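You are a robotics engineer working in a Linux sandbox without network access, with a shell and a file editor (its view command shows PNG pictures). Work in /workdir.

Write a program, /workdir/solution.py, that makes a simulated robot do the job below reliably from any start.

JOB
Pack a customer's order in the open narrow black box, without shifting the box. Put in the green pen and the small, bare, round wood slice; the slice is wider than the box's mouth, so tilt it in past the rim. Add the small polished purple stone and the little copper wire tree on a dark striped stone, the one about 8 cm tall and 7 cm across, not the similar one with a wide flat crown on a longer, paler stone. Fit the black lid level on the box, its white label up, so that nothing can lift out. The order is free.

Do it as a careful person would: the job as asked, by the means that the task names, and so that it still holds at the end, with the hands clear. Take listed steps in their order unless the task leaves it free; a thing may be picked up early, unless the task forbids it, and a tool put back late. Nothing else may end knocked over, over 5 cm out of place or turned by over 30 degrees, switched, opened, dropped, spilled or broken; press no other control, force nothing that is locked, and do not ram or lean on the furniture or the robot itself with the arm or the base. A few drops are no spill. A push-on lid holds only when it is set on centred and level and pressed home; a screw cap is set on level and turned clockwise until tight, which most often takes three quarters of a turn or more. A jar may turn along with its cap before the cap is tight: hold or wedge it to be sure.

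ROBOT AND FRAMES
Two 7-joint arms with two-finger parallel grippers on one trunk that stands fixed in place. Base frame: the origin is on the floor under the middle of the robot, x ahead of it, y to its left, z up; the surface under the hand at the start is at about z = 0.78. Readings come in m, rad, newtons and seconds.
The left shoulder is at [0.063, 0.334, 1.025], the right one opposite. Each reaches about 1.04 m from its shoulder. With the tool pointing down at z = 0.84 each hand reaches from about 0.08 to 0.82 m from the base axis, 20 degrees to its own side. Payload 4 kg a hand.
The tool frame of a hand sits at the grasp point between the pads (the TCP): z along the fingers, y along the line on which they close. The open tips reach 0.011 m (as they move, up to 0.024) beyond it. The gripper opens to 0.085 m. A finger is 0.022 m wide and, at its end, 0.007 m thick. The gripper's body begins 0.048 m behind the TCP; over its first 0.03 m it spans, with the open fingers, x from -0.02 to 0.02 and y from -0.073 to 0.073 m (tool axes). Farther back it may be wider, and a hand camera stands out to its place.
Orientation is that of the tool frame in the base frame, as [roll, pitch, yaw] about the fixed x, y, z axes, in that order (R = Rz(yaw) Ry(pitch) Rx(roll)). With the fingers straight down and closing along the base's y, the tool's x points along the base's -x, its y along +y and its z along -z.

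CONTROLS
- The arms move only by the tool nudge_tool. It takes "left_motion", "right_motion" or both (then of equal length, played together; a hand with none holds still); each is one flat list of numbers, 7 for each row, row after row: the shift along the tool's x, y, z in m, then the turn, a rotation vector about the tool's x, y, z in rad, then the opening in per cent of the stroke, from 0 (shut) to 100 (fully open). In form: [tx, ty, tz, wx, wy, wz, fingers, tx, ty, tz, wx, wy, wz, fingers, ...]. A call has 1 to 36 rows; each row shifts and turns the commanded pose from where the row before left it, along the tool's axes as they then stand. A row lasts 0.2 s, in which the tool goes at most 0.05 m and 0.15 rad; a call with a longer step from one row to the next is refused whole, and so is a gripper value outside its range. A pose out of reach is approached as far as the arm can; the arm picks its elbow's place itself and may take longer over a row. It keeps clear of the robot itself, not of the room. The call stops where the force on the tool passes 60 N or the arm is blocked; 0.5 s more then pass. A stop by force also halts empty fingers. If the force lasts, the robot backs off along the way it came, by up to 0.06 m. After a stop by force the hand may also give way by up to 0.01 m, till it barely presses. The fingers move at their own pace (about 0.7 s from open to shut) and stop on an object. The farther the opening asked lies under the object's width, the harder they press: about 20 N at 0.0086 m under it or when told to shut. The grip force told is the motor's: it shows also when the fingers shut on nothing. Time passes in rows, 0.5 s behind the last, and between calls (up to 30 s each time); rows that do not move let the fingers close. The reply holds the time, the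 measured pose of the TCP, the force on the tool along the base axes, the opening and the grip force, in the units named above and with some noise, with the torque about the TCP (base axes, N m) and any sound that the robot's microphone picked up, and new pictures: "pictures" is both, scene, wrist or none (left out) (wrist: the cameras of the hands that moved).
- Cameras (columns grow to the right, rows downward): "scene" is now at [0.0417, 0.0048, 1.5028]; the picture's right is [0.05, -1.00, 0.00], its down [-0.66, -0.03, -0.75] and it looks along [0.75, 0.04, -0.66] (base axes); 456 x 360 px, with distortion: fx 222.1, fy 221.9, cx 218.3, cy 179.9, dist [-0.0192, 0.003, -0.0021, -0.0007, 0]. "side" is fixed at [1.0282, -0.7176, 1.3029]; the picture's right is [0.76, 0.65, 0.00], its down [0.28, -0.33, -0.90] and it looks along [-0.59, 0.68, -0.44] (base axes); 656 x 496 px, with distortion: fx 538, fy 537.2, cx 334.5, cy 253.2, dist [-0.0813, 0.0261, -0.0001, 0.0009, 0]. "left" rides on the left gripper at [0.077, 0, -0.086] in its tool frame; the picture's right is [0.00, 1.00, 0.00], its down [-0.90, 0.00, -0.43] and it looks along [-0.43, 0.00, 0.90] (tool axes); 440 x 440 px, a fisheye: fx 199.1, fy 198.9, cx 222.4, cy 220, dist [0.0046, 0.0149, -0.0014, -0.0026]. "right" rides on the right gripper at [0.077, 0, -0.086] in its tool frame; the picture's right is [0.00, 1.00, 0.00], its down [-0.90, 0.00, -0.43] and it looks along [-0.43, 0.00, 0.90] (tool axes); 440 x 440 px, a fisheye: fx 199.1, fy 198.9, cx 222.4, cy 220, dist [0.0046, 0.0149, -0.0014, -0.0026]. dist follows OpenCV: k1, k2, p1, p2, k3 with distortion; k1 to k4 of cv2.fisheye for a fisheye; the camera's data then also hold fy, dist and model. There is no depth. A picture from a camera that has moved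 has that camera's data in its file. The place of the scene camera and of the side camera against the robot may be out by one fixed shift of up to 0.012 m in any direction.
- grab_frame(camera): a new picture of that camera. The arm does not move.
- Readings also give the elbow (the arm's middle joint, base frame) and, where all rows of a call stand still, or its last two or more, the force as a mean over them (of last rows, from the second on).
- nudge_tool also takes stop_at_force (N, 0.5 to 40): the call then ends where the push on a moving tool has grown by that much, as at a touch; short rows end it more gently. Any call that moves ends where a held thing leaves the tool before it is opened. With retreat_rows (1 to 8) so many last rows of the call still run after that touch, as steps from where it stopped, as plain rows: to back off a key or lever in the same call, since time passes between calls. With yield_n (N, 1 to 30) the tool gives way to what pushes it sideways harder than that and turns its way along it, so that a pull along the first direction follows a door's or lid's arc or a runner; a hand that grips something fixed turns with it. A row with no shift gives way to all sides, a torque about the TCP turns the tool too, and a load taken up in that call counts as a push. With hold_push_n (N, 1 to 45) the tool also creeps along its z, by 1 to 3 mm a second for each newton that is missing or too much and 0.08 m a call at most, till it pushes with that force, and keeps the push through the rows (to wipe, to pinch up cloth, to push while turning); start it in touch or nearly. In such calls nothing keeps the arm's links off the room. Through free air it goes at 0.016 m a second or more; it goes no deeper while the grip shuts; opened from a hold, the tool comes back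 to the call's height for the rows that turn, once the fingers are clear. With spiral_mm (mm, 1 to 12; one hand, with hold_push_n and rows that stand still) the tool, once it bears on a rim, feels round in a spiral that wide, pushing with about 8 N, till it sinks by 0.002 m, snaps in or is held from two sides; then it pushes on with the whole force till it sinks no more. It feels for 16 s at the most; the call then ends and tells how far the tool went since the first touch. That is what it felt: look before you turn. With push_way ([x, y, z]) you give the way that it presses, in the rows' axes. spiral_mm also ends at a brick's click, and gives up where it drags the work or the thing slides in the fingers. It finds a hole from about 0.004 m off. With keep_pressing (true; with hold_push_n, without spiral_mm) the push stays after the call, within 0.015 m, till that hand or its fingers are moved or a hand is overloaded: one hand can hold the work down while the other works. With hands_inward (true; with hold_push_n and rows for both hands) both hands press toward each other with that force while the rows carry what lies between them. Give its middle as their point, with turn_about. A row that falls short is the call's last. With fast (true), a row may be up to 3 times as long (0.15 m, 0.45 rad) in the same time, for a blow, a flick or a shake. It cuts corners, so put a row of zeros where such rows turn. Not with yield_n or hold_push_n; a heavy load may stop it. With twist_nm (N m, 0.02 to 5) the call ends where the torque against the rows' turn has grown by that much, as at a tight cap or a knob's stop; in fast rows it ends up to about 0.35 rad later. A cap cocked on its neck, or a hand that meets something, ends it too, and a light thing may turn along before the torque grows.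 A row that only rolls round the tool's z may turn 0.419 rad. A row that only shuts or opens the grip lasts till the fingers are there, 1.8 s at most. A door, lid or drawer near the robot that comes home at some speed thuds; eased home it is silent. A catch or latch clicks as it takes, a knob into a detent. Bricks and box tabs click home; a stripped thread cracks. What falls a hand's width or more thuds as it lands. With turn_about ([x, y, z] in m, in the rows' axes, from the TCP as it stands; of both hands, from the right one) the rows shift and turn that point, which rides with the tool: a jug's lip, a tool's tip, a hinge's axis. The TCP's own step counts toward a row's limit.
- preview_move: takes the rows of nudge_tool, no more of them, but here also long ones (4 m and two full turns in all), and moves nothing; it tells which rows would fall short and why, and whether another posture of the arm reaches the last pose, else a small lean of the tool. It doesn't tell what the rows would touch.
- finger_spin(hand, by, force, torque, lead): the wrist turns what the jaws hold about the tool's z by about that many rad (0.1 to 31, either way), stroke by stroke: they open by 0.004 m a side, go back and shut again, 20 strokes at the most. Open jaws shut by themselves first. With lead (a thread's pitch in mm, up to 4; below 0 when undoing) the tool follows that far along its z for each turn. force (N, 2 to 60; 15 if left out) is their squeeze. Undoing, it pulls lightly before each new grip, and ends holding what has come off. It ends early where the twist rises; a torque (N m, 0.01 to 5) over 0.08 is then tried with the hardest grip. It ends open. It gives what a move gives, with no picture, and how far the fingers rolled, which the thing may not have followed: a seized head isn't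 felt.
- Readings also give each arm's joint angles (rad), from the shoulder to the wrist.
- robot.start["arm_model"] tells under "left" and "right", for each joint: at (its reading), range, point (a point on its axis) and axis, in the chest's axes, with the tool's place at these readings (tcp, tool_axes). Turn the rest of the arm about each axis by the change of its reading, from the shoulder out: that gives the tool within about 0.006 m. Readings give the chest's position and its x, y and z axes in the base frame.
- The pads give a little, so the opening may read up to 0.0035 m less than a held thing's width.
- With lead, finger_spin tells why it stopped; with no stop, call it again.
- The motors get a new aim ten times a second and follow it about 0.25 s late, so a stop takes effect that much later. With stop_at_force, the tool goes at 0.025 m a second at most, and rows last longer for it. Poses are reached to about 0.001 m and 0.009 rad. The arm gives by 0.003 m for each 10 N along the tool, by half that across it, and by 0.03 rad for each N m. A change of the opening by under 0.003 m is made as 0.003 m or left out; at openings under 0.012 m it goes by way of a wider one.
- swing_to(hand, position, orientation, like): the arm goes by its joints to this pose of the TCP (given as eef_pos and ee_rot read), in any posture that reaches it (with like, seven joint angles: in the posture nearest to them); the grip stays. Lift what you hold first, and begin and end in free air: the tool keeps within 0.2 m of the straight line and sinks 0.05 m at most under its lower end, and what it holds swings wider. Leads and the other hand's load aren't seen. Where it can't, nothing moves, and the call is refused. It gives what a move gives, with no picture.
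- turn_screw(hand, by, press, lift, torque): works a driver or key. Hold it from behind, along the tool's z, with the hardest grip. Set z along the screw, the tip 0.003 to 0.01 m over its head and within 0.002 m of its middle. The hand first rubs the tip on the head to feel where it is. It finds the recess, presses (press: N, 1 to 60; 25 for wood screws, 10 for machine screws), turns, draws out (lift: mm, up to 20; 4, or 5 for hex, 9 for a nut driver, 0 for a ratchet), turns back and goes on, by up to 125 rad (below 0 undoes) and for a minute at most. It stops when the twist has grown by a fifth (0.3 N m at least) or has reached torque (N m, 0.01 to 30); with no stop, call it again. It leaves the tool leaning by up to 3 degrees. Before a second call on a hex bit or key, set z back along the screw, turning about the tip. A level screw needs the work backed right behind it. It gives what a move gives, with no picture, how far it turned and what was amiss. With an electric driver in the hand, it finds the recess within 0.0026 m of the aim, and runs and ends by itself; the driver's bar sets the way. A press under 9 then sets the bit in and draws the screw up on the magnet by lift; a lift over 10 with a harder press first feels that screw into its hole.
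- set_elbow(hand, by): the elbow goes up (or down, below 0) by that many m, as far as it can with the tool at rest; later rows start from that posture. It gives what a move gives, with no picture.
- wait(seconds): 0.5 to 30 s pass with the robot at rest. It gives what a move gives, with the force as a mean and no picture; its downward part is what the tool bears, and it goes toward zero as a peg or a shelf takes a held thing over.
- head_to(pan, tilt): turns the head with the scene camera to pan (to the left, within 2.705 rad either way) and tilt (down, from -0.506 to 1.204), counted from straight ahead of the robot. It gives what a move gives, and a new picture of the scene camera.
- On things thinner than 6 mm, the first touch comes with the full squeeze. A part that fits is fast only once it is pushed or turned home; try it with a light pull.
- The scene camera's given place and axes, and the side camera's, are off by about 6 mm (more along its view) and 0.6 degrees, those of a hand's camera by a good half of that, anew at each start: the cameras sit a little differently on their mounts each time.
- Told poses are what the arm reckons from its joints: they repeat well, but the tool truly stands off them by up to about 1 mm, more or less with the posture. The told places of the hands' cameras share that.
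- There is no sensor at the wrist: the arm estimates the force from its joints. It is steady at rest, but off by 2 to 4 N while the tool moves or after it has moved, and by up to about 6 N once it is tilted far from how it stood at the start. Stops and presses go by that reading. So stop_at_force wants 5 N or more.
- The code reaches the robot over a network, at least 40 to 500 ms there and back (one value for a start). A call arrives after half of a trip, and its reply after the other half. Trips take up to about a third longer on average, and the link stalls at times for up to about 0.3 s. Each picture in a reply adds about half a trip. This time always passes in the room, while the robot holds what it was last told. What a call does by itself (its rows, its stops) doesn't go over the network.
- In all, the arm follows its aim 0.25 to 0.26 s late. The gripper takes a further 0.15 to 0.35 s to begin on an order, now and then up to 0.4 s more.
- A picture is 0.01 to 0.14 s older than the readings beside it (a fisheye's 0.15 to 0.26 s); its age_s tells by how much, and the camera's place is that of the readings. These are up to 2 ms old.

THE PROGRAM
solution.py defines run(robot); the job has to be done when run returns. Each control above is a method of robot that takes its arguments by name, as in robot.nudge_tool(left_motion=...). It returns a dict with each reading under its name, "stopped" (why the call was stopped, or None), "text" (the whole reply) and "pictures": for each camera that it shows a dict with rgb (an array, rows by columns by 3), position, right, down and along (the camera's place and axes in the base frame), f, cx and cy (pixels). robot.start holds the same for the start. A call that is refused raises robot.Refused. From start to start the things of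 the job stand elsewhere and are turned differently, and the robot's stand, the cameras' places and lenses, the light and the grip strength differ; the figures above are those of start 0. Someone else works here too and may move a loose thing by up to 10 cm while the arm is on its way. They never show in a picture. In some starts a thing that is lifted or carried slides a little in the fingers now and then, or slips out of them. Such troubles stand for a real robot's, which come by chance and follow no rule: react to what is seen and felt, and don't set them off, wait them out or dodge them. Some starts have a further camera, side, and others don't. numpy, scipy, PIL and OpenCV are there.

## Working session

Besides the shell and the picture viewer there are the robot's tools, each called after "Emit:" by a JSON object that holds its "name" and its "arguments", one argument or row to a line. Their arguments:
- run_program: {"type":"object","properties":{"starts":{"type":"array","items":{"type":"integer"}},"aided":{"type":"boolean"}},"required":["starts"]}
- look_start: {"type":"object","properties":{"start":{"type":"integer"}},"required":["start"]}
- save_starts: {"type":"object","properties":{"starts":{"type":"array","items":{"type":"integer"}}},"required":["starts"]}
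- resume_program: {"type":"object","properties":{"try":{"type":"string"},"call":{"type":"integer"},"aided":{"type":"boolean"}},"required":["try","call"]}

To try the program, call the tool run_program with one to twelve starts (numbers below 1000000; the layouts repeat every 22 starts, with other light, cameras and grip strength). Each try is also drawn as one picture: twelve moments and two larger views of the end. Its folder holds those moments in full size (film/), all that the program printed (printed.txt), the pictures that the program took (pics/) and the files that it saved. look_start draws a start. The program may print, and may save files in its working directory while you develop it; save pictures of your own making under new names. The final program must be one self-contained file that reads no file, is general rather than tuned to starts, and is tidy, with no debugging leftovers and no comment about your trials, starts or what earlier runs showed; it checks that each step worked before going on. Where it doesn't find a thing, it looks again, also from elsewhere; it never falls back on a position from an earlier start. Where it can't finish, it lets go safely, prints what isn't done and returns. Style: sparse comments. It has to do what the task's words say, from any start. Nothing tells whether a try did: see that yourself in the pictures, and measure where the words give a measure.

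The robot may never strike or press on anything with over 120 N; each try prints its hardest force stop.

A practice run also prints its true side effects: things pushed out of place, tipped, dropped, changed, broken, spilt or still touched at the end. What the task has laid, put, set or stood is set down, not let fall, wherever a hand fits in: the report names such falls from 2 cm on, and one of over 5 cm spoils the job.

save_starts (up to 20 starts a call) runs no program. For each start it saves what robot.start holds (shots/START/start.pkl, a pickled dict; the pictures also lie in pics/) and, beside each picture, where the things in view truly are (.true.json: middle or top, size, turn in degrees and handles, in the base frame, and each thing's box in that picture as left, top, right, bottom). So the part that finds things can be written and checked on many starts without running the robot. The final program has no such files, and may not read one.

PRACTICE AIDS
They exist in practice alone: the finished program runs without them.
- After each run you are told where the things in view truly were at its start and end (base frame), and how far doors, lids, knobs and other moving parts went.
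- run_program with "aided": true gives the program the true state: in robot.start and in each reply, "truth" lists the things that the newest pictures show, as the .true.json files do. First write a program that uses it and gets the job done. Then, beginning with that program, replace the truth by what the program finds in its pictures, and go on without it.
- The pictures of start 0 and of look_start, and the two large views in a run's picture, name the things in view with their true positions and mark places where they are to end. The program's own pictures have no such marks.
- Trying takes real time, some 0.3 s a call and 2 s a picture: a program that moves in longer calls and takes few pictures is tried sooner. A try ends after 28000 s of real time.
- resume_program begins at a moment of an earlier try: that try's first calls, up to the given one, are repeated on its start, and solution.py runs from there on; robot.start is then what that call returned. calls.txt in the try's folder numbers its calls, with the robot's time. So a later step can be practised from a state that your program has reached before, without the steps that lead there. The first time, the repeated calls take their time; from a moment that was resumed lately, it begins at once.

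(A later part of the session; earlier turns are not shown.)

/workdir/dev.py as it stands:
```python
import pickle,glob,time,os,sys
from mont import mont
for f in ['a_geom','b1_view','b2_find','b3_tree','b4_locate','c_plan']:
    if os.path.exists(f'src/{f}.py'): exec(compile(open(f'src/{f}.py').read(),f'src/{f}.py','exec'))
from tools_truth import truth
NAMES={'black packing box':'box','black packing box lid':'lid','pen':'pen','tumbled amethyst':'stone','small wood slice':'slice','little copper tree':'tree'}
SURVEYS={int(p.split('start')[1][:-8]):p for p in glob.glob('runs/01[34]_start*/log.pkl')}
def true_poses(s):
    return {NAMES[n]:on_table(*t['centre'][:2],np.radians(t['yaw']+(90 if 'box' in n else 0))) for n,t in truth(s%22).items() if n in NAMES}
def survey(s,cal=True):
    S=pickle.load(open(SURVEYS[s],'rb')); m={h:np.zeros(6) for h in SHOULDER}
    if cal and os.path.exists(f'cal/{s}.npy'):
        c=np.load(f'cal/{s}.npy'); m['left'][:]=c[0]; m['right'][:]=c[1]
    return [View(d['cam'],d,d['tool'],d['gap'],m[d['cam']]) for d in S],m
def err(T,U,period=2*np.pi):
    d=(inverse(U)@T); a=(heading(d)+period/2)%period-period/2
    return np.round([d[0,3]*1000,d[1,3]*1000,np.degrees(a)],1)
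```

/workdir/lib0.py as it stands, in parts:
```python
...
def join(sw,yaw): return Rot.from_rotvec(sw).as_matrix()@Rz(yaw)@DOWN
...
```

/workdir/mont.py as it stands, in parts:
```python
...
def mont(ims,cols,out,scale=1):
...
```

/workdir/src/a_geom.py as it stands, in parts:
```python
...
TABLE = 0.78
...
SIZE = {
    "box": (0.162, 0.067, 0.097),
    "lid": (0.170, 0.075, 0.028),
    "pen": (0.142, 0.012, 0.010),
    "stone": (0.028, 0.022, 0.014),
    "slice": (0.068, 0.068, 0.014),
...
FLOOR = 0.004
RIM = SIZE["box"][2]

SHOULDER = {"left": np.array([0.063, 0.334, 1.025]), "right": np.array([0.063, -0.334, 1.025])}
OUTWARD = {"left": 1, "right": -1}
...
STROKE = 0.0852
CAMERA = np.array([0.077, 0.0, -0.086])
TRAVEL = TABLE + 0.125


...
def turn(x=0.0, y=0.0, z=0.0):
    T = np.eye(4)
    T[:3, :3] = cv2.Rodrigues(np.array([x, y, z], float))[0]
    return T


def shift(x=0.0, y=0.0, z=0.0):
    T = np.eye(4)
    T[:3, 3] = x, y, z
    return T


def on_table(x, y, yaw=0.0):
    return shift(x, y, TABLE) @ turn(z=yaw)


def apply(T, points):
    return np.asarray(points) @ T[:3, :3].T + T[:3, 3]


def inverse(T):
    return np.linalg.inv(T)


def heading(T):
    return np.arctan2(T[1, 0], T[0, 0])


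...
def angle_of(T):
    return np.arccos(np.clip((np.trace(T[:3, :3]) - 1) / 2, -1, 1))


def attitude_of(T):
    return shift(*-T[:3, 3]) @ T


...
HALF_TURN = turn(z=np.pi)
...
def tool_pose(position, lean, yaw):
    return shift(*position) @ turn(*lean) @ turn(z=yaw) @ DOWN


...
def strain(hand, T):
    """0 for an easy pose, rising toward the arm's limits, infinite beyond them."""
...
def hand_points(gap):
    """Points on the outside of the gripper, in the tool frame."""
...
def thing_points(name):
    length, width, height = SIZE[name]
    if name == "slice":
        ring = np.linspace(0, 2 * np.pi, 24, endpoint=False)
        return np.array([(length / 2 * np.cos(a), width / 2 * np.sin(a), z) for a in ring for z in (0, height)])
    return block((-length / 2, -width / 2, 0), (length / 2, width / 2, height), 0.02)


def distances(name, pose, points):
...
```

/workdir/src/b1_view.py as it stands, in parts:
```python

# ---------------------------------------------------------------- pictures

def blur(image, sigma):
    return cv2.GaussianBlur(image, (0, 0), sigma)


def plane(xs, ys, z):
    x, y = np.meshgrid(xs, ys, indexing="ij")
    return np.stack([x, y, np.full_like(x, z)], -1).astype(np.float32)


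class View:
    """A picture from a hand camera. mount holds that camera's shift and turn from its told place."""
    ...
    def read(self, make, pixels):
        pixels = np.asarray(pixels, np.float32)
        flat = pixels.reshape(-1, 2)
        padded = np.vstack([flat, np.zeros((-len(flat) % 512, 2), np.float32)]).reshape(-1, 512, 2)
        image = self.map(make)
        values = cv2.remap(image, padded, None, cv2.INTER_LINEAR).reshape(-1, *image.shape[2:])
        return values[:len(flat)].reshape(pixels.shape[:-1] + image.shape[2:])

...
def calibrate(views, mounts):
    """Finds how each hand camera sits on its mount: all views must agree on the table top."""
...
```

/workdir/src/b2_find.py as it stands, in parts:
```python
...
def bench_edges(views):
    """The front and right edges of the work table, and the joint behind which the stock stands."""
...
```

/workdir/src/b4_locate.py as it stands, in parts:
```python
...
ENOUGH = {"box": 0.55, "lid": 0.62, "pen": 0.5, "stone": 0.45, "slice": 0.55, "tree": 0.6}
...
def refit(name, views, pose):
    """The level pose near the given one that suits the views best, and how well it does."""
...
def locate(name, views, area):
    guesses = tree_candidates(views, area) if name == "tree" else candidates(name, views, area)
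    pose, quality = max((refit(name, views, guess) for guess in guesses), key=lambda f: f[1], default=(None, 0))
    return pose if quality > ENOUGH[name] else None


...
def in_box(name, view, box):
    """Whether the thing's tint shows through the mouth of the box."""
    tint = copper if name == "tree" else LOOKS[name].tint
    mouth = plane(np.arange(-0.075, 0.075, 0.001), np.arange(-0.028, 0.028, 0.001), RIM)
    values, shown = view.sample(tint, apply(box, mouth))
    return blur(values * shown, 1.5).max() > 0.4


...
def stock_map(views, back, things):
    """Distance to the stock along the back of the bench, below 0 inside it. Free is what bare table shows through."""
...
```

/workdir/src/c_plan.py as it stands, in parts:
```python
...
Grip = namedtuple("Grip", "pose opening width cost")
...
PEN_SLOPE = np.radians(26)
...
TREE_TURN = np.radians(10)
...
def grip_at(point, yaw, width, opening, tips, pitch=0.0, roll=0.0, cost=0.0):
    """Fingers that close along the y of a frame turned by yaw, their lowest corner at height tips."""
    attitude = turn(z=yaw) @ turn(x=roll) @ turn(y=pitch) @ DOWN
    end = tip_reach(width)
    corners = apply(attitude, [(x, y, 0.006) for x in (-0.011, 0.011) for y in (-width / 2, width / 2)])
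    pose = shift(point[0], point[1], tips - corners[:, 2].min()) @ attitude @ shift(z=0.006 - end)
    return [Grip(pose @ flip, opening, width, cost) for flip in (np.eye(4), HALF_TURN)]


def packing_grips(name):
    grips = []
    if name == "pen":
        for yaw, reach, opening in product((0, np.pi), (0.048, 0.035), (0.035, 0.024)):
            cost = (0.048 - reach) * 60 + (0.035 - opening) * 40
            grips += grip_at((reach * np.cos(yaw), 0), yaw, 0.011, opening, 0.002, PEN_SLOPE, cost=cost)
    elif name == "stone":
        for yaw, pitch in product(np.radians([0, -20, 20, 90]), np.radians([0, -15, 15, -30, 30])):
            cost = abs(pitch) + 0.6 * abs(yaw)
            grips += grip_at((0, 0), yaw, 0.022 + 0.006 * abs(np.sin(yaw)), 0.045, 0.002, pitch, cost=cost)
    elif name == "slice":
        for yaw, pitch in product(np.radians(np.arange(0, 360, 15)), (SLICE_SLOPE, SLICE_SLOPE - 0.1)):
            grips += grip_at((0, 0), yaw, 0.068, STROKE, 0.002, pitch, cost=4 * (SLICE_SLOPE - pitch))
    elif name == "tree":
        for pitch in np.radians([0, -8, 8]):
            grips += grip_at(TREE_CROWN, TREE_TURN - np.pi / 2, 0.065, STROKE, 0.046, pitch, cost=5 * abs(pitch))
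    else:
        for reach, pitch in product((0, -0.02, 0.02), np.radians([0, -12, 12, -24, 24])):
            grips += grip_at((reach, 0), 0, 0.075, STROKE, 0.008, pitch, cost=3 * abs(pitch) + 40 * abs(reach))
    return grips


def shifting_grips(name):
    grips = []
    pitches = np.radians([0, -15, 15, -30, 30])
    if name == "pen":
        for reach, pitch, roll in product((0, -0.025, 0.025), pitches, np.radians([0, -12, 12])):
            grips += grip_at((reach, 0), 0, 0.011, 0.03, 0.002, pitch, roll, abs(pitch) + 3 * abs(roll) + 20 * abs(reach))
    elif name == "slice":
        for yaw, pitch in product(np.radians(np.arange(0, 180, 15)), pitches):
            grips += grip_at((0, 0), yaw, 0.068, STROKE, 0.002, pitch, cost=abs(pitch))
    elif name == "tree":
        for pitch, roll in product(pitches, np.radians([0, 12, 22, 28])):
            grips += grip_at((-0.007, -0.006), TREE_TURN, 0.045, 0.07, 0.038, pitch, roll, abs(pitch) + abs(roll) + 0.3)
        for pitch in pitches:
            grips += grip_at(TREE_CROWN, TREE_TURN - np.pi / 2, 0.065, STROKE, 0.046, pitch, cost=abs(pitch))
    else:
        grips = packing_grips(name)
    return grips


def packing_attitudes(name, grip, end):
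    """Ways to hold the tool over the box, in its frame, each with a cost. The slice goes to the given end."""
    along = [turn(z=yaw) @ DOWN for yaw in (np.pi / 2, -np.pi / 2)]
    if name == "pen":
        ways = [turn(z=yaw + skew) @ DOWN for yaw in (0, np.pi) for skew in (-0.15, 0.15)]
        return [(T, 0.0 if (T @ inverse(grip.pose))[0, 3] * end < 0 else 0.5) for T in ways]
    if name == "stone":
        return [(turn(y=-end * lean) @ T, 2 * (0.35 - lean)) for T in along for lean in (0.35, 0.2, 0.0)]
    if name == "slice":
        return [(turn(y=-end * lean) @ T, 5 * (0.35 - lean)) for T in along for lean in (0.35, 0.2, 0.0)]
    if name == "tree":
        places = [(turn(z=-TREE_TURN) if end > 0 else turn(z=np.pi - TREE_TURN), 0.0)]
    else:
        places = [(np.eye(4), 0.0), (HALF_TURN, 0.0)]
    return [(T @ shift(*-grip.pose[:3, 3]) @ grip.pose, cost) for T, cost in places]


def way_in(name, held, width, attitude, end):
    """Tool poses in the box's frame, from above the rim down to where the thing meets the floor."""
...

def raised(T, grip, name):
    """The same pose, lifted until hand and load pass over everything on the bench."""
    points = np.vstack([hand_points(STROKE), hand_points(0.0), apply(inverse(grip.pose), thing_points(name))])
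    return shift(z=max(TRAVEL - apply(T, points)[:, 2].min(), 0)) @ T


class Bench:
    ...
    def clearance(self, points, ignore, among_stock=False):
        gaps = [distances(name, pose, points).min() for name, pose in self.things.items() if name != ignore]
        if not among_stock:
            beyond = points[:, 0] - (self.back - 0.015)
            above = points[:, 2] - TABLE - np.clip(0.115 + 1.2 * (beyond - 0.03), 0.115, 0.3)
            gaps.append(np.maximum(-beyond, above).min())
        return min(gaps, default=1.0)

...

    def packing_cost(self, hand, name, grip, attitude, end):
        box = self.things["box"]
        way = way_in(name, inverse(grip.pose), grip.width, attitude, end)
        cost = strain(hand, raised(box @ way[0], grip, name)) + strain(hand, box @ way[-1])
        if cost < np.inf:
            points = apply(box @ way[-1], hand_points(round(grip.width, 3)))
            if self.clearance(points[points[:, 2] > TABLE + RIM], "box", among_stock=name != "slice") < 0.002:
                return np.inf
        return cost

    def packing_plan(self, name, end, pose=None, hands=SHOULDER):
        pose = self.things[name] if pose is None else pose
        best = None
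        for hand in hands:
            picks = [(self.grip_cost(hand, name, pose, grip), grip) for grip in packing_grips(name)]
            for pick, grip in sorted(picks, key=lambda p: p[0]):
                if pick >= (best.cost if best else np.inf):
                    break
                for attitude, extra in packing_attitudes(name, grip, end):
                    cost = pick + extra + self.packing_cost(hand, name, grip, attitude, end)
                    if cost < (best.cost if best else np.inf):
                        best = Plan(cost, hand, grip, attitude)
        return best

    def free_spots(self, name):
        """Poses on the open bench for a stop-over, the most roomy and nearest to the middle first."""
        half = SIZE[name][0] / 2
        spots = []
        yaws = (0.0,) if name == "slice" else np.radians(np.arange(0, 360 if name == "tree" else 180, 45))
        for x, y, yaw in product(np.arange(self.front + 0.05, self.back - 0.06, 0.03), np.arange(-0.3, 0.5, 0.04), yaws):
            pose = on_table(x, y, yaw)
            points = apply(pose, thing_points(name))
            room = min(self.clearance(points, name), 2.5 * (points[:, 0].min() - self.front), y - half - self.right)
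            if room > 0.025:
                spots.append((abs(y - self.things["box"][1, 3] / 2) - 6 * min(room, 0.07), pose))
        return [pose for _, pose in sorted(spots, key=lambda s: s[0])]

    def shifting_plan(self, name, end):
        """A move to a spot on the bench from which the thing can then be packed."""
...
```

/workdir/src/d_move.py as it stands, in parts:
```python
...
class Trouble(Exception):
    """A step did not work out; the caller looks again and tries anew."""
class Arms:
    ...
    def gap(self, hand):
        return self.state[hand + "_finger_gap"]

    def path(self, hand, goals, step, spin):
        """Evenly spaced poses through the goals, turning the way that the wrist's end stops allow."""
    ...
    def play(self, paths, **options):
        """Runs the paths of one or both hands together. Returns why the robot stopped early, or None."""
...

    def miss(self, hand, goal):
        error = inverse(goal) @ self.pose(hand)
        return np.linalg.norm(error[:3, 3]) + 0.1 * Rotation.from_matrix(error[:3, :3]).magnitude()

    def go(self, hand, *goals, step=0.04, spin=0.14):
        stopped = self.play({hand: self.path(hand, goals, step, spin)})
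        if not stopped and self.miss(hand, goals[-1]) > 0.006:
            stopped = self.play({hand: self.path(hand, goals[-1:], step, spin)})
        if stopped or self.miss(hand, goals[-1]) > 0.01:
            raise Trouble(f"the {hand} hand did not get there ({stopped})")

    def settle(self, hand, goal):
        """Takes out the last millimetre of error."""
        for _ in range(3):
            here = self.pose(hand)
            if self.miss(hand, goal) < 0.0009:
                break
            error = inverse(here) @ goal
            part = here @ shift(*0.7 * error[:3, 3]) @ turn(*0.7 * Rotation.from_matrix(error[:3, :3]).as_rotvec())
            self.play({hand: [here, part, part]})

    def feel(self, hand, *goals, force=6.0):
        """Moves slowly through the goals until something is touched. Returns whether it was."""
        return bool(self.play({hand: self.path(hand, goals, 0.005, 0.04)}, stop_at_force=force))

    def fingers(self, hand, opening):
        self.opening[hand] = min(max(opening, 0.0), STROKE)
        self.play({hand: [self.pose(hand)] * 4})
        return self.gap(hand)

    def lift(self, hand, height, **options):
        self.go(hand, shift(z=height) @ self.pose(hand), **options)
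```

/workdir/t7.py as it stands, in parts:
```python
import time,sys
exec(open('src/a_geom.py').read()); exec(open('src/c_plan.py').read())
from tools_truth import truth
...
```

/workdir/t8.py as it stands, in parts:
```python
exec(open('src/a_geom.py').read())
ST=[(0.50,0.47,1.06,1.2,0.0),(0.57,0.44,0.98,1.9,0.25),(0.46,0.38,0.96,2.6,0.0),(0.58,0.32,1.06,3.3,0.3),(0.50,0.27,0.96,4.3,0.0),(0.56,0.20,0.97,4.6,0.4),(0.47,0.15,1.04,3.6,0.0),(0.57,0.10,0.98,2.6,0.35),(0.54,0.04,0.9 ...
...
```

```bash
cd /workdir && python3 - <<'EOF'
s=open('src/b4_locate.py').read()
s=s.replace('''    return blur(values * shown, 1.5).max() > 0.4''','''    return blur(values * shown, 150 * min(SIZE[name][:2])).max() > 0.35''')
open('src/b4_locate.py','w').write(s)

s=open('src/c_plan.py').read()
a=s.index('def raised(T'); b=s.index('    def packing_cost(')
s=s[:a]+'''def bulk(name=None, held=None):
    """Points on the hand, open or shut, and on its load."""
    load = [apply(held, thing_points(name))] if name else []
    return np.vstack([hand_points(STROKE), hand_points(0.0)] + load)


class Bench:
    """What is known of the things on the bench, and the moves that it allows."""

    def __init__(self, front, back, right):
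        self.front, self.back, self.right = front, back, right
        self.things = {}
        self.stock = None

    def area(self, name):
        """Where to search for a thing; trees also stand among the stock."""
        return self.front - 0.01, self.back + (0.14 if name == "tree" else 0.03), self.right - 0.01, 0.62

    def stock_top(self, points):
        return TABLE + np.clip(0.115 + 1.2 * (points[:, 0] - self.back - 0.015), 0.115, 0.26)

    def raised(self, T, points):
        """The same pose, lifted until the points pass over everything on the bench."""
        points = apply(T, points)
        return shift(z=max((self.stock_top(points) + 0.01 - points[:, 2]).max(), 0)) @ T

    def room(self, points, ignore):
        return min((distances(name, pose, points).min() for name, pose in self.things.items() if name != ignore), default=1.0)

    def crowding(self, points, ignore):
        """The cost of coming close to other things. The stock is only roughly known, so it is no hard limit."""
        room = self.room(points, ignore)
        gaps = np.maximum(self.stock(points), points[:, 2] - self.stock_top(points))
        if room < 0.002 or points[:, 2].min() < TABLE - 0.002:
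            return np.inf
        return 3 * max(1 - room / 0.018, 0) ** 2 + 2 * max(1 - gaps.min() / 0.015, 0) ** 2

    def grip_cost(self, hand, name, pose, grip):
        T = pose @ grip.pose
        cost = grip.cost + strain(hand, T)
        if cost < np.inf:
            cost += strain(hand, self.raised(T, bulk(name, inverse(grip.pose))))
        if cost < np.inf:
            cost += self.crowding(apply(T, np.vstack([hand_points(grip.opening), hand_points(round(grip.width, 3))])), name)
        return cost

'''+s[b:]
s=s.replace('''        cost = strain(hand, raised(box @ way[0], grip, name)) + strain(hand, box @ way[-1])
        if cost < np.inf:
            points = apply(box @ way[-1], hand_points(round(grip.width, 3)))
            if self.clearance(points[points[:, 2] > TABLE + RIM], "box", among_stock=name != "slice") < 0.002:
                return np.inf
        return cost
''','''        cost = strain(hand, box @ way[0]) + strain(hand, box @ way[-1])
        if cost < np.inf:
            cost += self.crowding(apply(box @ way[-1], hand_points(round(grip.width, 3))), "box")
        return cost
''')
s=s.replace("min(self.clearance(points, name), 2.5 * (points[:, 0].min() - self.front), y - half - self.right)","min(self.room(points, name), self.back - points[:, 0].max(), 2.5 * (points[:, 0].min() - self.front),\n                       y - half - self.right)")
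s=s.replace("def packing_plan(self, name, end, pose=None, hands=SHOULDER):","def packing_plan(self, name, end, pose=None):").replace("for hand in hands:","for hand in SHOULDER:")
s=s.replace("    return [Grip(pose @ flip, opening, width, cost) for flip in (np.eye(4), HALF_TURN)]","""    # The camera sees the load only from the upper side of a leaning hand.
    return [Grip(T, opening, width, cost) for T in (pose, pose @ HALF_TURN) if T[2, 0] > -0.3]""")
s=s.replace("shift(*-grip.pose[:3, 3]) @ grip.pose","attitude_of(grip.pose)")
s=s.replace("0.011, opening, 0.002, PEN_SLOPE","0.010, opening, 0.0005, PEN_SLOPE").replace("0.011, 0.03, 0.002, pitch","0.010, 0.03, 0.0005, pitch").replace("0.045, 0.002, pitch","0.045, 0.001, pitch")
s=s.replace('''        places = [(turn(z=-TREE_TURN) if end > 0 else turn(z=np.pi - TREE_TURN), 0.0)]
    else:
        places = [(np.eye(4), 0.0), (HALF_TURN, 0.0)]
    return [(T @ attitude_of(grip.pose), cost) for T, cost in places]''','''        return [(turn(z=np.pi * (end < 0) - TREE_TURN) @ attitude_of(grip.pose), 0.0)]
    return [(T @ attitude_of(grip.pose), 0.0) for T in (np.eye(4), HALF_TURN)]''')
s=s.replace('''def bulk(''','''def lid_way(corner, push):
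    """Lid poses in the box's frame: one corner dips past the rim, and the lid is drawn in and levelled from there."""
    pivot = np.array([*corner, 0]) * (0.082, 0.0345, 0)
    seat = LID_TOP - SIZE["lid"][2]
    steps = [(0.004, 0.004, 0.012, 1, 1), (0.004, 0.004, -0.005, 1, 1), (-push, 0.004, -0.005, 1, 1),
             (-push, 0.004, -0.005, 0, 1), (-push / 2, -push, -0.005, 0, 1), (-push / 2, -push, -0.005, 0, 0),
             (0, 0, -0.010, 0, 0), (0, 0, seat - 0.006, 0, 0)]
    return [shift(*pivot + (corner[0] * x, corner[1] * y, RIM + z)) @ turn(x=-0.145 * corner[1] * roll)
            @ turn(y=0.06 * corner[0] * pitch) @ shift(*-pivot) for x, y, z, pitch, roll in steps]


def bulk(''')
open('src/c_plan.py','w').write(s)
s=open('src/a_geom.py').read()
s=s.replace('RIM = SIZE["box"][2]\n','RIM = SIZE["box"][2]\nLID_TOP = 0.003\n').replace("TRAVEL = TABLE + 0.125\n","").replace("CAMERA = np.array([0.077, 0.0, -0.086])\n","CAMERA = np.array([0.077, 0.0, -0.086])\n")
open('src/a_geom.py','w').write(s)

s=open('src/d_move.py').read()
a=s.index('    def miss(')
s=s[:a]+'''    def miss(self, hand, goal):
        error = inverse(goal) @ self.pose(hand)
        return np.linalg.norm(error[:3, 3]) + 0.1 * angle_of(error)

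    def go(self, goals, step=0.04):
        """Moves one or both hands through free air, each through its list of goals, and lets them settle."""
        for _ in range(2):
            paths = {hand: self.path(hand, poses, step, 0.13) + poses[-1:] * 3 for hand, poses in goals.items()}
            if self.play(paths):
                raise Trouble(self.state["stopped"])
            goals = {hand: poses[-1:] for hand, poses in goals.items() if self.miss(hand, poses[-1]) > 0.006}
            if not goals:
                return
        raise Trouble("a pose was out of reach")

    def feel(self, hand, goals, force=7.0):
        """Moves slowly through the goals until something is touched. Returns whether it was."""
        return bool(self.play({hand: self.path(hand, goals, 0.005, 0.04) + goals[-1:] * 2}, stop_at_force=force))

    def fingers(self, hand, opening):
        self.opening[hand] = min(max(opening, 0.0), STROKE)
        self.play({hand: [self.pose(hand)] * 5})

    def grasp(self, hand, width):
        """Closes gently on a thing of about that width. Returns whether something of the kind is held."""
        for under in (0.004, 0.008):
            self.fingers(hand, width - under)
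            if self.holding(hand):
                return self.gap(hand) < width + 0.009
        return False

    def holding(self, hand):
        return self.state[hand + "_gripper_force"] > 8 and self.gap(hand) > 0.005
'''
open('src/d_move.py','w').write(s)
EOF
cat > src/e_job.py <<'EOF'


# ---------------------------------------------------------------- the job

ORDER = ("pen", "stone", "slice", "tree", "lid")
# Where the left hand stops to look over the bench: x, y, z, yaw and forward lean. The right hand keeps beside it.
STATIONS = [(0.50, 0.47, 1.06, 1.2, 0.0), (0.57, 0.44, 0.98, 1.9, 0.25), (0.46, 0.38, 0.96, 2.6, 0.0),
            (0.58, 0.32, 1.06, 3.3, 0.3), (0.50, 0.27, 0.96, 4.3, 0.0), (0.56, 0.20, 0.97, 4.5, 0.35),
            (0.47, 0.15, 1.04, 3.6, 0.0), (0.57, 0.10, 0.98, 2.6, 0.35), (0.54, 0.04, 0.96, 1.4, 0.35)]


def parked(hand):
    return tool_pose((0.25, 0.52 * OUTWARD[hand], 1.13), np.zeros(3), 1.2 * OUTWARD[hand])


class Job:
    def __init__(self, robot):
        self.robot, self.arms = robot, Arms(robot)
        self.mounts = {hand: np.zeros(6) for hand in SHOULDER}
        self.bench = None
        self.hand = None
        self.load, self.held = None, None
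        self.end = 1
        self.done = set()

    # ---- looking

    def look(self, hand=None):
        hand = hand or self.hand
        picture = self.robot.grab_frame(camera=hand)["pictures"][hand]
        return View(hand, picture, self.arms.pose(hand), self.arms.gap(hand), self.mounts[hand])

    def survey(self, offset=(0.0, 0.0, 0.0)):
        """Looks over the whole bench with both hands and places everything that is still outside the box."""
        self.park()
        views = []
        for *place, yaw, lean in STATIONS:
            self.arms.go({hand: [tool_pose(np.add(place, offset) - (0, 0.46 * (hand == "right"), 0), (0, -lean, 0),
                                           yaw * OUTWARD[hand])] for hand in SHOULDER})
            views += [self.look(hand) for hand in SHOULDER]
        self.park()
        if self.bench is None:
            calibrate(views, self.mounts)
            self.bench = Bench(*bench_edges(views))
        bench = self.bench
        found = {name: locate(name, views, bench.area(name)) for name in SIZE if name not in self.done}
        bench.things = {name: pose for name, pose in found.items() if pose is not None}
        bench.stock = stock_map(views, bench.back, bench.things)

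    def relocate(self, name, views):
        """Brings a thing's pose up to date from fresh views. Returns whether they show it."""
        pose, quality = refit(name, views, self.bench.things[name])
        if quality < ENOUGH[name] + 0.1:
            x, y = self.bench.things[name][:2, 3]
            low_x, high_x, low_y, high_y = self.bench.area(name)
            pose = locate(name, views, (max(x - 0.16, low_x), min(x + 0.16, high_x), max(y - 0.16, low_y), min(y + 0.16, high_y)))
        if pose is not None:
            self.bench.things[name] = pose
        return pose is not None

    def confirm(self, name, views):
        known = self.bench.things[name]
        if not self.relocate(name, views):
            del self.bench.things[name]
            raise Trouble(f"the {name} is not where it was")
        change = inverse(known) @ self.bench.things[name]
        if np.linalg.norm(change[:3, 3]) > 0.008 or angle_of(change) > (0.6 if name == "stone" else 0.2):
            raise Trouble(f"the {name} has moved")

    def check_load(self):
        """Measures how the load sits in the fingers now."""
        if not self.arms.holding(self.hand):
            raise Trouble(f"the {self.load} left the fingers")
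        view = self.look()
        held = self.held if self.load == "stone" else in_hand(self.load, view, self.held)
        if held is None:
            raise Trouble(f"the {self.load} has slid in the fingers")
        self.held = held
        return view

    # ---- carrying

    def park(self):
        self.arms.opening = {hand: STROKE for hand in SHOULDER}
        self.arms.go({hand: [parked(hand)] for hand in SHOULDER})
        self.hand = None

    def use(self, hand):
        if self.hand not in (None, hand):
            self.arms.go({self.hand: [parked(self.hand)]})
        self.hand = hand

    def above(self, T):
        return self.bench.raised(T, bulk(self.load, self.held))

    def rise(self):
        self.arms.go({self.hand: [self.above(self.arms.pose(self.hand))]}, step=0.015)

    def travel(self, goal):
        """Goes to the point above the goal at which hand and load clear the bench, clearing it all the way."""
        goal = self.above(goal)
        poses = [self.above(T) for T in self.arms.path(self.hand, [goal], 0.02 if self.load else 0.03, 0.1)[1:]]
        self.arms.go({self.hand: poses}, step=0.045)

    def lower(self, goals):
        if self.arms.feel(self.hand, goals):
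            raise Trouble("something is in the way")

    def pick(self, name, plan):
        arms, hand, grip = self.arms, plan.hand, plan.grip
        self.use(hand)
        arms.opening[hand] = STROKE
        self.travel(self.bench.things[name] @ grip.pose)
        views = [self.look()]
        self.confirm(name, views)
        arms.fingers(hand, grip.opening)
        self.lower([shift(z=0.045) @ self.bench.things[name] @ grip.pose])
        self.confirm(name, [self.look()])
        goal = self.bench.things[name] @ grip.pose
        self.lower([shift(z=0.03) @ goal, shift(z=0.008) @ goal])
        if name in ("pen", "stone"):
            goal = self.feel_table(goal, grip)
        if arms.feel(hand, [goal]) and arms.miss(hand, goal) > 0.003:
            raise Trouble(f"the fingers did not get round the {name}")
        if not arms.grasp(hand, grip.width):
            raise Trouble(f"the fingers missed the {name}")
        self.load, self.held = name, inverse(grip.pose)
        self.rise()
        self.check_load()

    def feel_table(self, goal, grip):
        """Corrects the height of a low grip by touching the table with the open fingers."""
        open_tips, shut_tips = (apply(goal, hand_points(round(gap, 3)))[:, 2].min() for gap in (grip.opening, grip.width))
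        touched = self.arms.feel(self.hand, [shift(z=TABLE - open_tips - 0.005) @ goal], force=6.0)
        error = self.arms.pose(self.hand)[2, 3] - goal[2, 3] + open_tips - TABLE
        if error > 0.004:
            raise Trouble("the fingers landed on something")
        return shift(z=error * touched) @ goal

    def let_go(self, opening):
        self.arms.fingers(self.hand, opening)
        self.load, self.held = None, None

    def set_down(self, spot, opening):
        name, goal = self.load, spot @ inverse(self.held)
        self.travel(goal)
        self.arms.feel(self.hand, [shift(z=0.02) @ goal, shift(z=-0.008) @ goal], force=6.0)
        if self.arms.holding(self.hand):
            x, y = (self.arms.pose(self.hand) @ self.held)[:2, 3]
            self.bench.things[name] = on_table(x, y, heading(spot))
        self.let_go(opening)
        self.rise()

    # ---- packing

    def put_in(self, plan):
        arms, hand, name, things = self.arms, self.hand, self.load, self.bench.things

        def way(aside=0.0):
            slide = attitude_of(self.held @ plan.grip.pose)
            if angle_of(slide) > 0.3:
                raise Trouble(f"the {name} has turned in the fingers")
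            attitude = plan.target @ inverse(slide) if angle_of(slide) > 0.06 else plan.target
            return [things["box"] @ shift(y=aside) @ T for T in way_in(name, self.held, plan.grip.width, attitude, self.end)]

        self.travel(way()[0])
        for aside in (0.0, 0.0025, -0.0025):
            self.confirm("box", [self.check_load()])
            poses = way(aside)
            touched = arms.feel(hand, poses)
            bottom = apply(arms.pose(hand) @ self.held, thing_points(name))[:, 2].min() - TABLE - FLOOR
            back = [T for T in poses[::-1] if T[2, 3] > arms.pose(hand)[2, 3] + 0.002]
            if not touched or bottom < (0.012 if name == "tree" else 0.018):
                break
            arms.feel(hand, back + [self.above(poses[0])], force=25.0)
        else:
            raise Trouble(f"the {name} does not go in")
        self.let_go(arms.gap(hand) + 0.006)
        arms.feel(hand, back + [self.above(poses[0])], force=25.0)
        del things[name]
        if in_box(name, self.look(), things["box"]):
            self.done.add(name)

    def put_on(self, plan):
        arms, hand, things = self.arms, self.hand, self.bench.things
        turned = turn(z=np.pi * (abs(heading(plan.target @ inverse(plan.grip.pose))) > 1.5))

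        def tool(lid):
            return things["box"] @ lid @ turned @ inverse(self.held)

        for corner, push in (((1, 1), 0.001), ((-1, -1), 0.002), ((1, -1), 0.003)):
            # The lid hides what is under it, so the box is measured from beside it.
            views = []
            sides = [self.above(tool(shift(y=y, z=RIM))) for y in (-0.085, 0.085)]
            for T in sorted(sides, key=lambda T: strain(hand, T)):
                if not views or strain(hand, T) < np.inf:
                    self.travel(T)
                    views.append(self.look())
            self.confirm("box", views)
            self.travel(tool(shift(z=RIM)))
            self.check_load()
            arms.feel(hand, [tool(T) for T in lid_way(corner, push)], force=10.0)
            top = apply(arms.pose(hand) @ self.held, (0, 0, SIZE["lid"][2]))[2] - TABLE
            if top < RIM + LID_TOP + 0.003:
                break
            self.rise()
        else:
            raise Trouble("the lid does not go on")
        self.let_go(STROKE)
        self.rise()
        seated = things["box"] @ shift(z=RIM + LID_TOP - SIZE["lid"][2])
        del things["lid"]
        if refit("lid", [self.look()], seated)[1] > ENOUGH["lid"]:
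            self.done.add("lid")

    def advance(self, name):
        """Packs the thing, or first moves it to where it can be gripped for that."""
        direct = self.bench.packing_plan(name, self.end)
        detour = None if direct and direct.cost < 4 else self.bench.shifting_plan(name, self.end)
        if detour and (not direct or detour.cost + 3 < direct.cost):
            self.pick(name, detour)
            self.set_down(detour.target, detour.grip.opening)
        elif direct:
            self.pick(name, direct)
            (self.put_on if name == "lid" else self.put_in)(direct)
        else:
            raise Trouble(f"there is no way to grip the {name}")

    def recover(self):
        """Leaves the hand empty and clear of the bench."""
        if self.hand is None:
            return
        if self.load and self.arms.holding(self.hand):
            name, grip = self.load, Grip(inverse(self.held), min(self.arms.gap(self.hand) + 0.02, STROKE), self.arms.gap(self.hand), 0)
            spots = self.bench.free_spots(name)[:120] + [self.bench.things[name]]
            self.rise()
            self.set_down(min(spots, key=lambda spot: self.bench.grip_cost(self.hand, name, spot, grip)), grip.opening)
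        else:
            if self.load:
                self.bench.things.pop(self.load, None)
            self.let_go(self.arms.gap(self.hand) + 0.012)
            self.rise()

    def choose_end(self):
        def cost(end):
            plans = [self.bench.packing_plan(name, end) for name in ("slice", "tree") if name in self.bench.things]
            return sum(min(plan.cost, 7) if plan else 7 for plan in plans)

        self.end = min((1, -1), key=cost)

    def run(self):
        self.survey()
        for name in ORDER:
            for attempt in range(7):
                try:
                    if name not in self.bench.things or "box" not in self.bench.things:
                        self.survey((-0.02 * (attempt % 3), 0.03 * (attempt % 2), 0.02))
                    elif name not in self.done:
                        if not self.done:
                            self.choose_end()
                        self.advance(name)
                except Trouble as trouble:
                    print(f"{name}: {trouble}")
                    self.recover()
                if name in self.done:
                    break
        self.park()


def run(robot):
    job = Job(robot)
    job.run()
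    missing = [name for name in ORDER if name not in job.done]
    print("Not done: " + ", ".join(missing) if missing else "The order is packed and the lid is on.")
EOF
cat > src/x_dev.py <<'EOF'


import pickle, traceback, time
NAMES={'black packing box':'box','black packing box lid':'lid','pen':'pen','tumbled amethyst':'stone','small wood slice':'slice','little copper tree':'tree'}
LOG=open('log.txt','w'); SHOTS=[]; TRUTH={}; CALLS=[0]; JOB=[None]
def log(*a): print('%3d'%CALLS[0],*a,file=LOG,flush=True)
print_=print
def print(*a,**k):
    if k: return print_(*a,**k)
    log('!!',*a)
def true_pose(n):
    t=TRUTH[n]; return t
def r1(v): return np.round(np.array(v)*1000,1).tolist()
class Spy:
    def __init__(s,r): s.r=r; s.start=r.start; s.Refused=r.Refused; s.take(r.start)
    def take(s,x):
        for t in x.get('truth') or []:
            if t['name'] in NAMES: TRUTH[NAMES[t['name']]]=dict(t,call=CALLS[0])
    def __getattr__(s,n):
        def f(**k):
            x=getattr(s.r,n)(**k); CALLS[0]+=1; s.take(x)
            if x.get('stopped'): log('   stop:',x['stopped'][:110])
            if x.get('sound'): log('   sound:',x['sound'])
            return x
        return f
def terr(n,T):
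    t=TRUTH.get(n)
    if not t or t['call']<CALLS[0]-1: return ''
    c=apply(inverse(T),t['centre'])-(0,0,SIZE[n][2]/2); per=360 if n in('pen','tree') else 180
    a=(t['yaw']+(90 if n in('box','lid') else 0)-np.degrees(heading(T))+per/2)%per-per/2
    return 'true off %s %.1f° tilt %s/%.0f'%(r1(c),a,t['tilt'],np.degrees(np.arccos(np.clip(T[2,2],-1,1))))
def wrapm(cls,name,after=None,before=None):
    old=getattr(cls,name)
    def new(self,*a,**k):
        if before: before(self,*a,**k)
        x=old(self,*a,**k)
        if after: after(self,x,*a,**k)
        return x
    setattr(cls,name,new)
def a_look(j,v,*a):
    SHOTS.append(dict(v.picture,cam=v.hand,tool=v.tool,gap=v.gap,call=CALLS[0],by=traceback.extract_stack()[-3].name,load=j.load,held=j.held,things=dict(j.bench.things) if j.bench else {},truth={k:t for k,t in TRUTH.items() if t['call']==CALLS[0]},mount=v.mount))
wrapm(Job,'look',a_look)
def a_survey(j,x,*a):
    log('survey',np.round([j.bench.front,j.bench.back,j.bench.right],3),{n:np.round(T[:2,3],3).tolist() for n,T in j.bench.things.items()})
wrapm(Job,'survey',a_survey)
wrapm(Job,'relocate',lambda j,x,n,v:log('  see',n,x,terr(n,j.bench.things[n])))
wrapm(Job,'pick',before=lambda j,n,p:log('PICK',n,p.hand,'cost %.1f'%p.cost,'via' if p.target[2,3]>0.5 else 'direct','end',j.end,np.round(j.bench.things[n][:2,3],3),'lean %.0f'%np.degrees(np.arccos(-p.grip.pose[2,2])),'w',p.grip.width))
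wrapm(Arms,'grasp',lambda a,x,h,w:log('  grasp',x,a.gap(h),a.state[h+'_gripper_force']))
wrapm(Job,'feel_table',lambda j,x,g,gr:log('  table',r1(x[2,3]-g[2,3])))
_fit=fit; LASTQ=[0]
def fit(*a):
    m,q=_fit(*a); LASTQ[0]=q; return m,q
_ih=in_hand
def in_hand(n,v,held):
    x=_ih(n,v,held); c=(0,0,SIZE[n][2]/2)
    if x is None: log('  inhand NONE q %.2f'%LASTQ[0],terr(n,v.tool@held))
    else: log('  inhand q %.2f gap %.4f change'%(LASTQ[0],v.gap),r1(apply(x,c)-apply(held,c)),'%.1f°'%np.degrees(angle_of(inverse(held)@x)),terr(n,v.tool@x))
    return x
def content(j):
    B=j.bench.things.get('box')
    if B is None: return ''
    return ' | '.join('%s %s t%s z%s'%(n,np.round(apply(inverse(B),t['centre'])[:2]*1000).astype(int).tolist(),t['tilt'],t['foot_top_z']) for n,t in TRUTH.items() if t['call']==CALLS[0] and np.linalg.norm(apply(inverse(B),t['centre'])[:2])<0.08)
def b_let(j,o):
    if j.load: log('  release',j.load,'bottom',r1(apply(j.arms.pose(j.hand)@j.held,thing_points(j.load))[:,2].min()-TABLE),'gap',j.arms.gap(j.hand))
wrapm(Job,'let_go',before=b_let)
wrapm(Job,'put_in',lambda j,x,p:log('  in',sorted(j.done),content(j)))
wrapm(Job,'put_on',lambda j,x,p:log('  on q %.2f'%LASTQ[0],sorted(j.done),content(j)))
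_run=run
def run(robot):
    try: _run(Spy(robot))
    except Exception: log(traceback.format_exc()); print_('CRASH')
    finally: pickle.dump(SHOTS,open('log.pkl','wb'))
EOF
cat > build.sh <<'EOF'
#!/bin/bash
cd /workdir/src
P="a_geom.py b1_view.py b2_find.py b3_tree.py b4_locate.py c_plan.py d_move.py e_job.py"
if [ "$1" = final ]; then cat $P > ../solution.py; else cat $P x_dev.py $1 > ../solution.py; fi
python3 -m py_compile ../solution.py
EOF
chmod +x build.sh; ./build.sh
cat > t18.py <<'EOF'
from dev import *
ims=[]
for s in sorted(SURVEYS):
    V,m=survey(s); b=Bench(*bench_edges(V)); T=true_poses(s); t0=time.time()
    th={n:locate(n,V,b.area(n)) for n in SIZE}; assert all(np.linalg.norm((th[n]-T[n])[:2,3])<0.005 for n in th),(s,th)
    b.stock=stock_map(V,b.back,th); t1=time.time()
    P=plane(np.arange(b.back+0.15,b.back-0.06,-0.002),np.arange(0.6,-0.55,-0.002),0); ims.append((np.clip(b.stock(P.reshape(-1,3)).reshape(P.shape[:2])/0.04+0.5,0,1)*255).astype(np.uint8))
    for end in (1,-1):
        b.things=dict(th); out=[]
        for n in ('pen','stone','slice','tree','lid'):
            p=b.packing_plan(n,end); q=None if p and p.cost<4 else b.shifting_plan(n,end)
            out.append('%s %s%s'%(n,'%s%.1f'%(p.hand[0],p.cost) if p else '-',' VIA %s%.1f w%.0f'%(q.hand[0],q.cost,q.grip.width*1000) if q else '')); del b.things[n]
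        print(s,end,' | '.join(out),'%.0f+%.0fs'%(t1-t0,time.time()-t1))
mont(ims,3,'v/a.png')
EOF
python3 t18.py
```

```text
0 1 pen l0.0 | stone r0.3 | slice r1.4 | tree - VIA l5.0 w45 | lid l0.0 4+0s
0 -1 pen l0.2 | stone r0.0 | slice r1.2 | tree - VIA l5.0 w45 | lid l0.0 4+1s
1 1 pen - VIA l0.0 w10 | stone l1.0 | slice l0.0 | tree l4.2 VIA l1.1 w45 | lid l0.8 4+1s
1 -1 pen - VIA l0.0 w10 | stone l1.1 | slice l0.0 | tree l4.9 VIA l1.1 w45 | lid l0.8 4+2s
2 1 pen l0.6 | stone r0.1 | slice r14.4 VIA r2.5 w68 | tree l4.0 VIA l1.1 w45 | lid l0.0 4+1s
2 -1 pen l1.1 | stone r0.3 | slice r14.9 VIA r2.6 w68 | tree l4.0 VIA l1.1 w45 | lid l0.0 4+2s
3 1 pen r0.5 | stone l0.3 | slice l0.0 | tree - VIA l5.7 w45 | lid l0.0 4+0s
3 -1 pen r1.0 | stone r0.0 | slice r0.0 | tree - VIA l5.7 w45 | lid l0.0 4+1sTraceback (most recent call last):
  File "/workdir/t18.py", line 5, in <module>
    th={n:locate(n,V,b.area(n)) for n in SIZE}; assert all(np.linalg.norm((th[n]-T[n])[:2,3])<0.005 for n in th),(s,th)
                                                       ~~~^^^^^^^^^^^^^^^^^^^^^^^^^^^^^^^^^^^^^^^^^^^^^^^^^^^^^^
  File "/workdir/t18.py", line 5, in <genexpr>
    th={n:locate(n,V,b.area(n)) for n in SIZE}; assert all(np.linalg.norm((th[n]-T[n])[:2,3])<0.005 for n in th),(s,th)
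                                                                           ~~~~~^~~~~
TypeError: unsupported operand type(s) for -: 'NoneType' and 'float'
```

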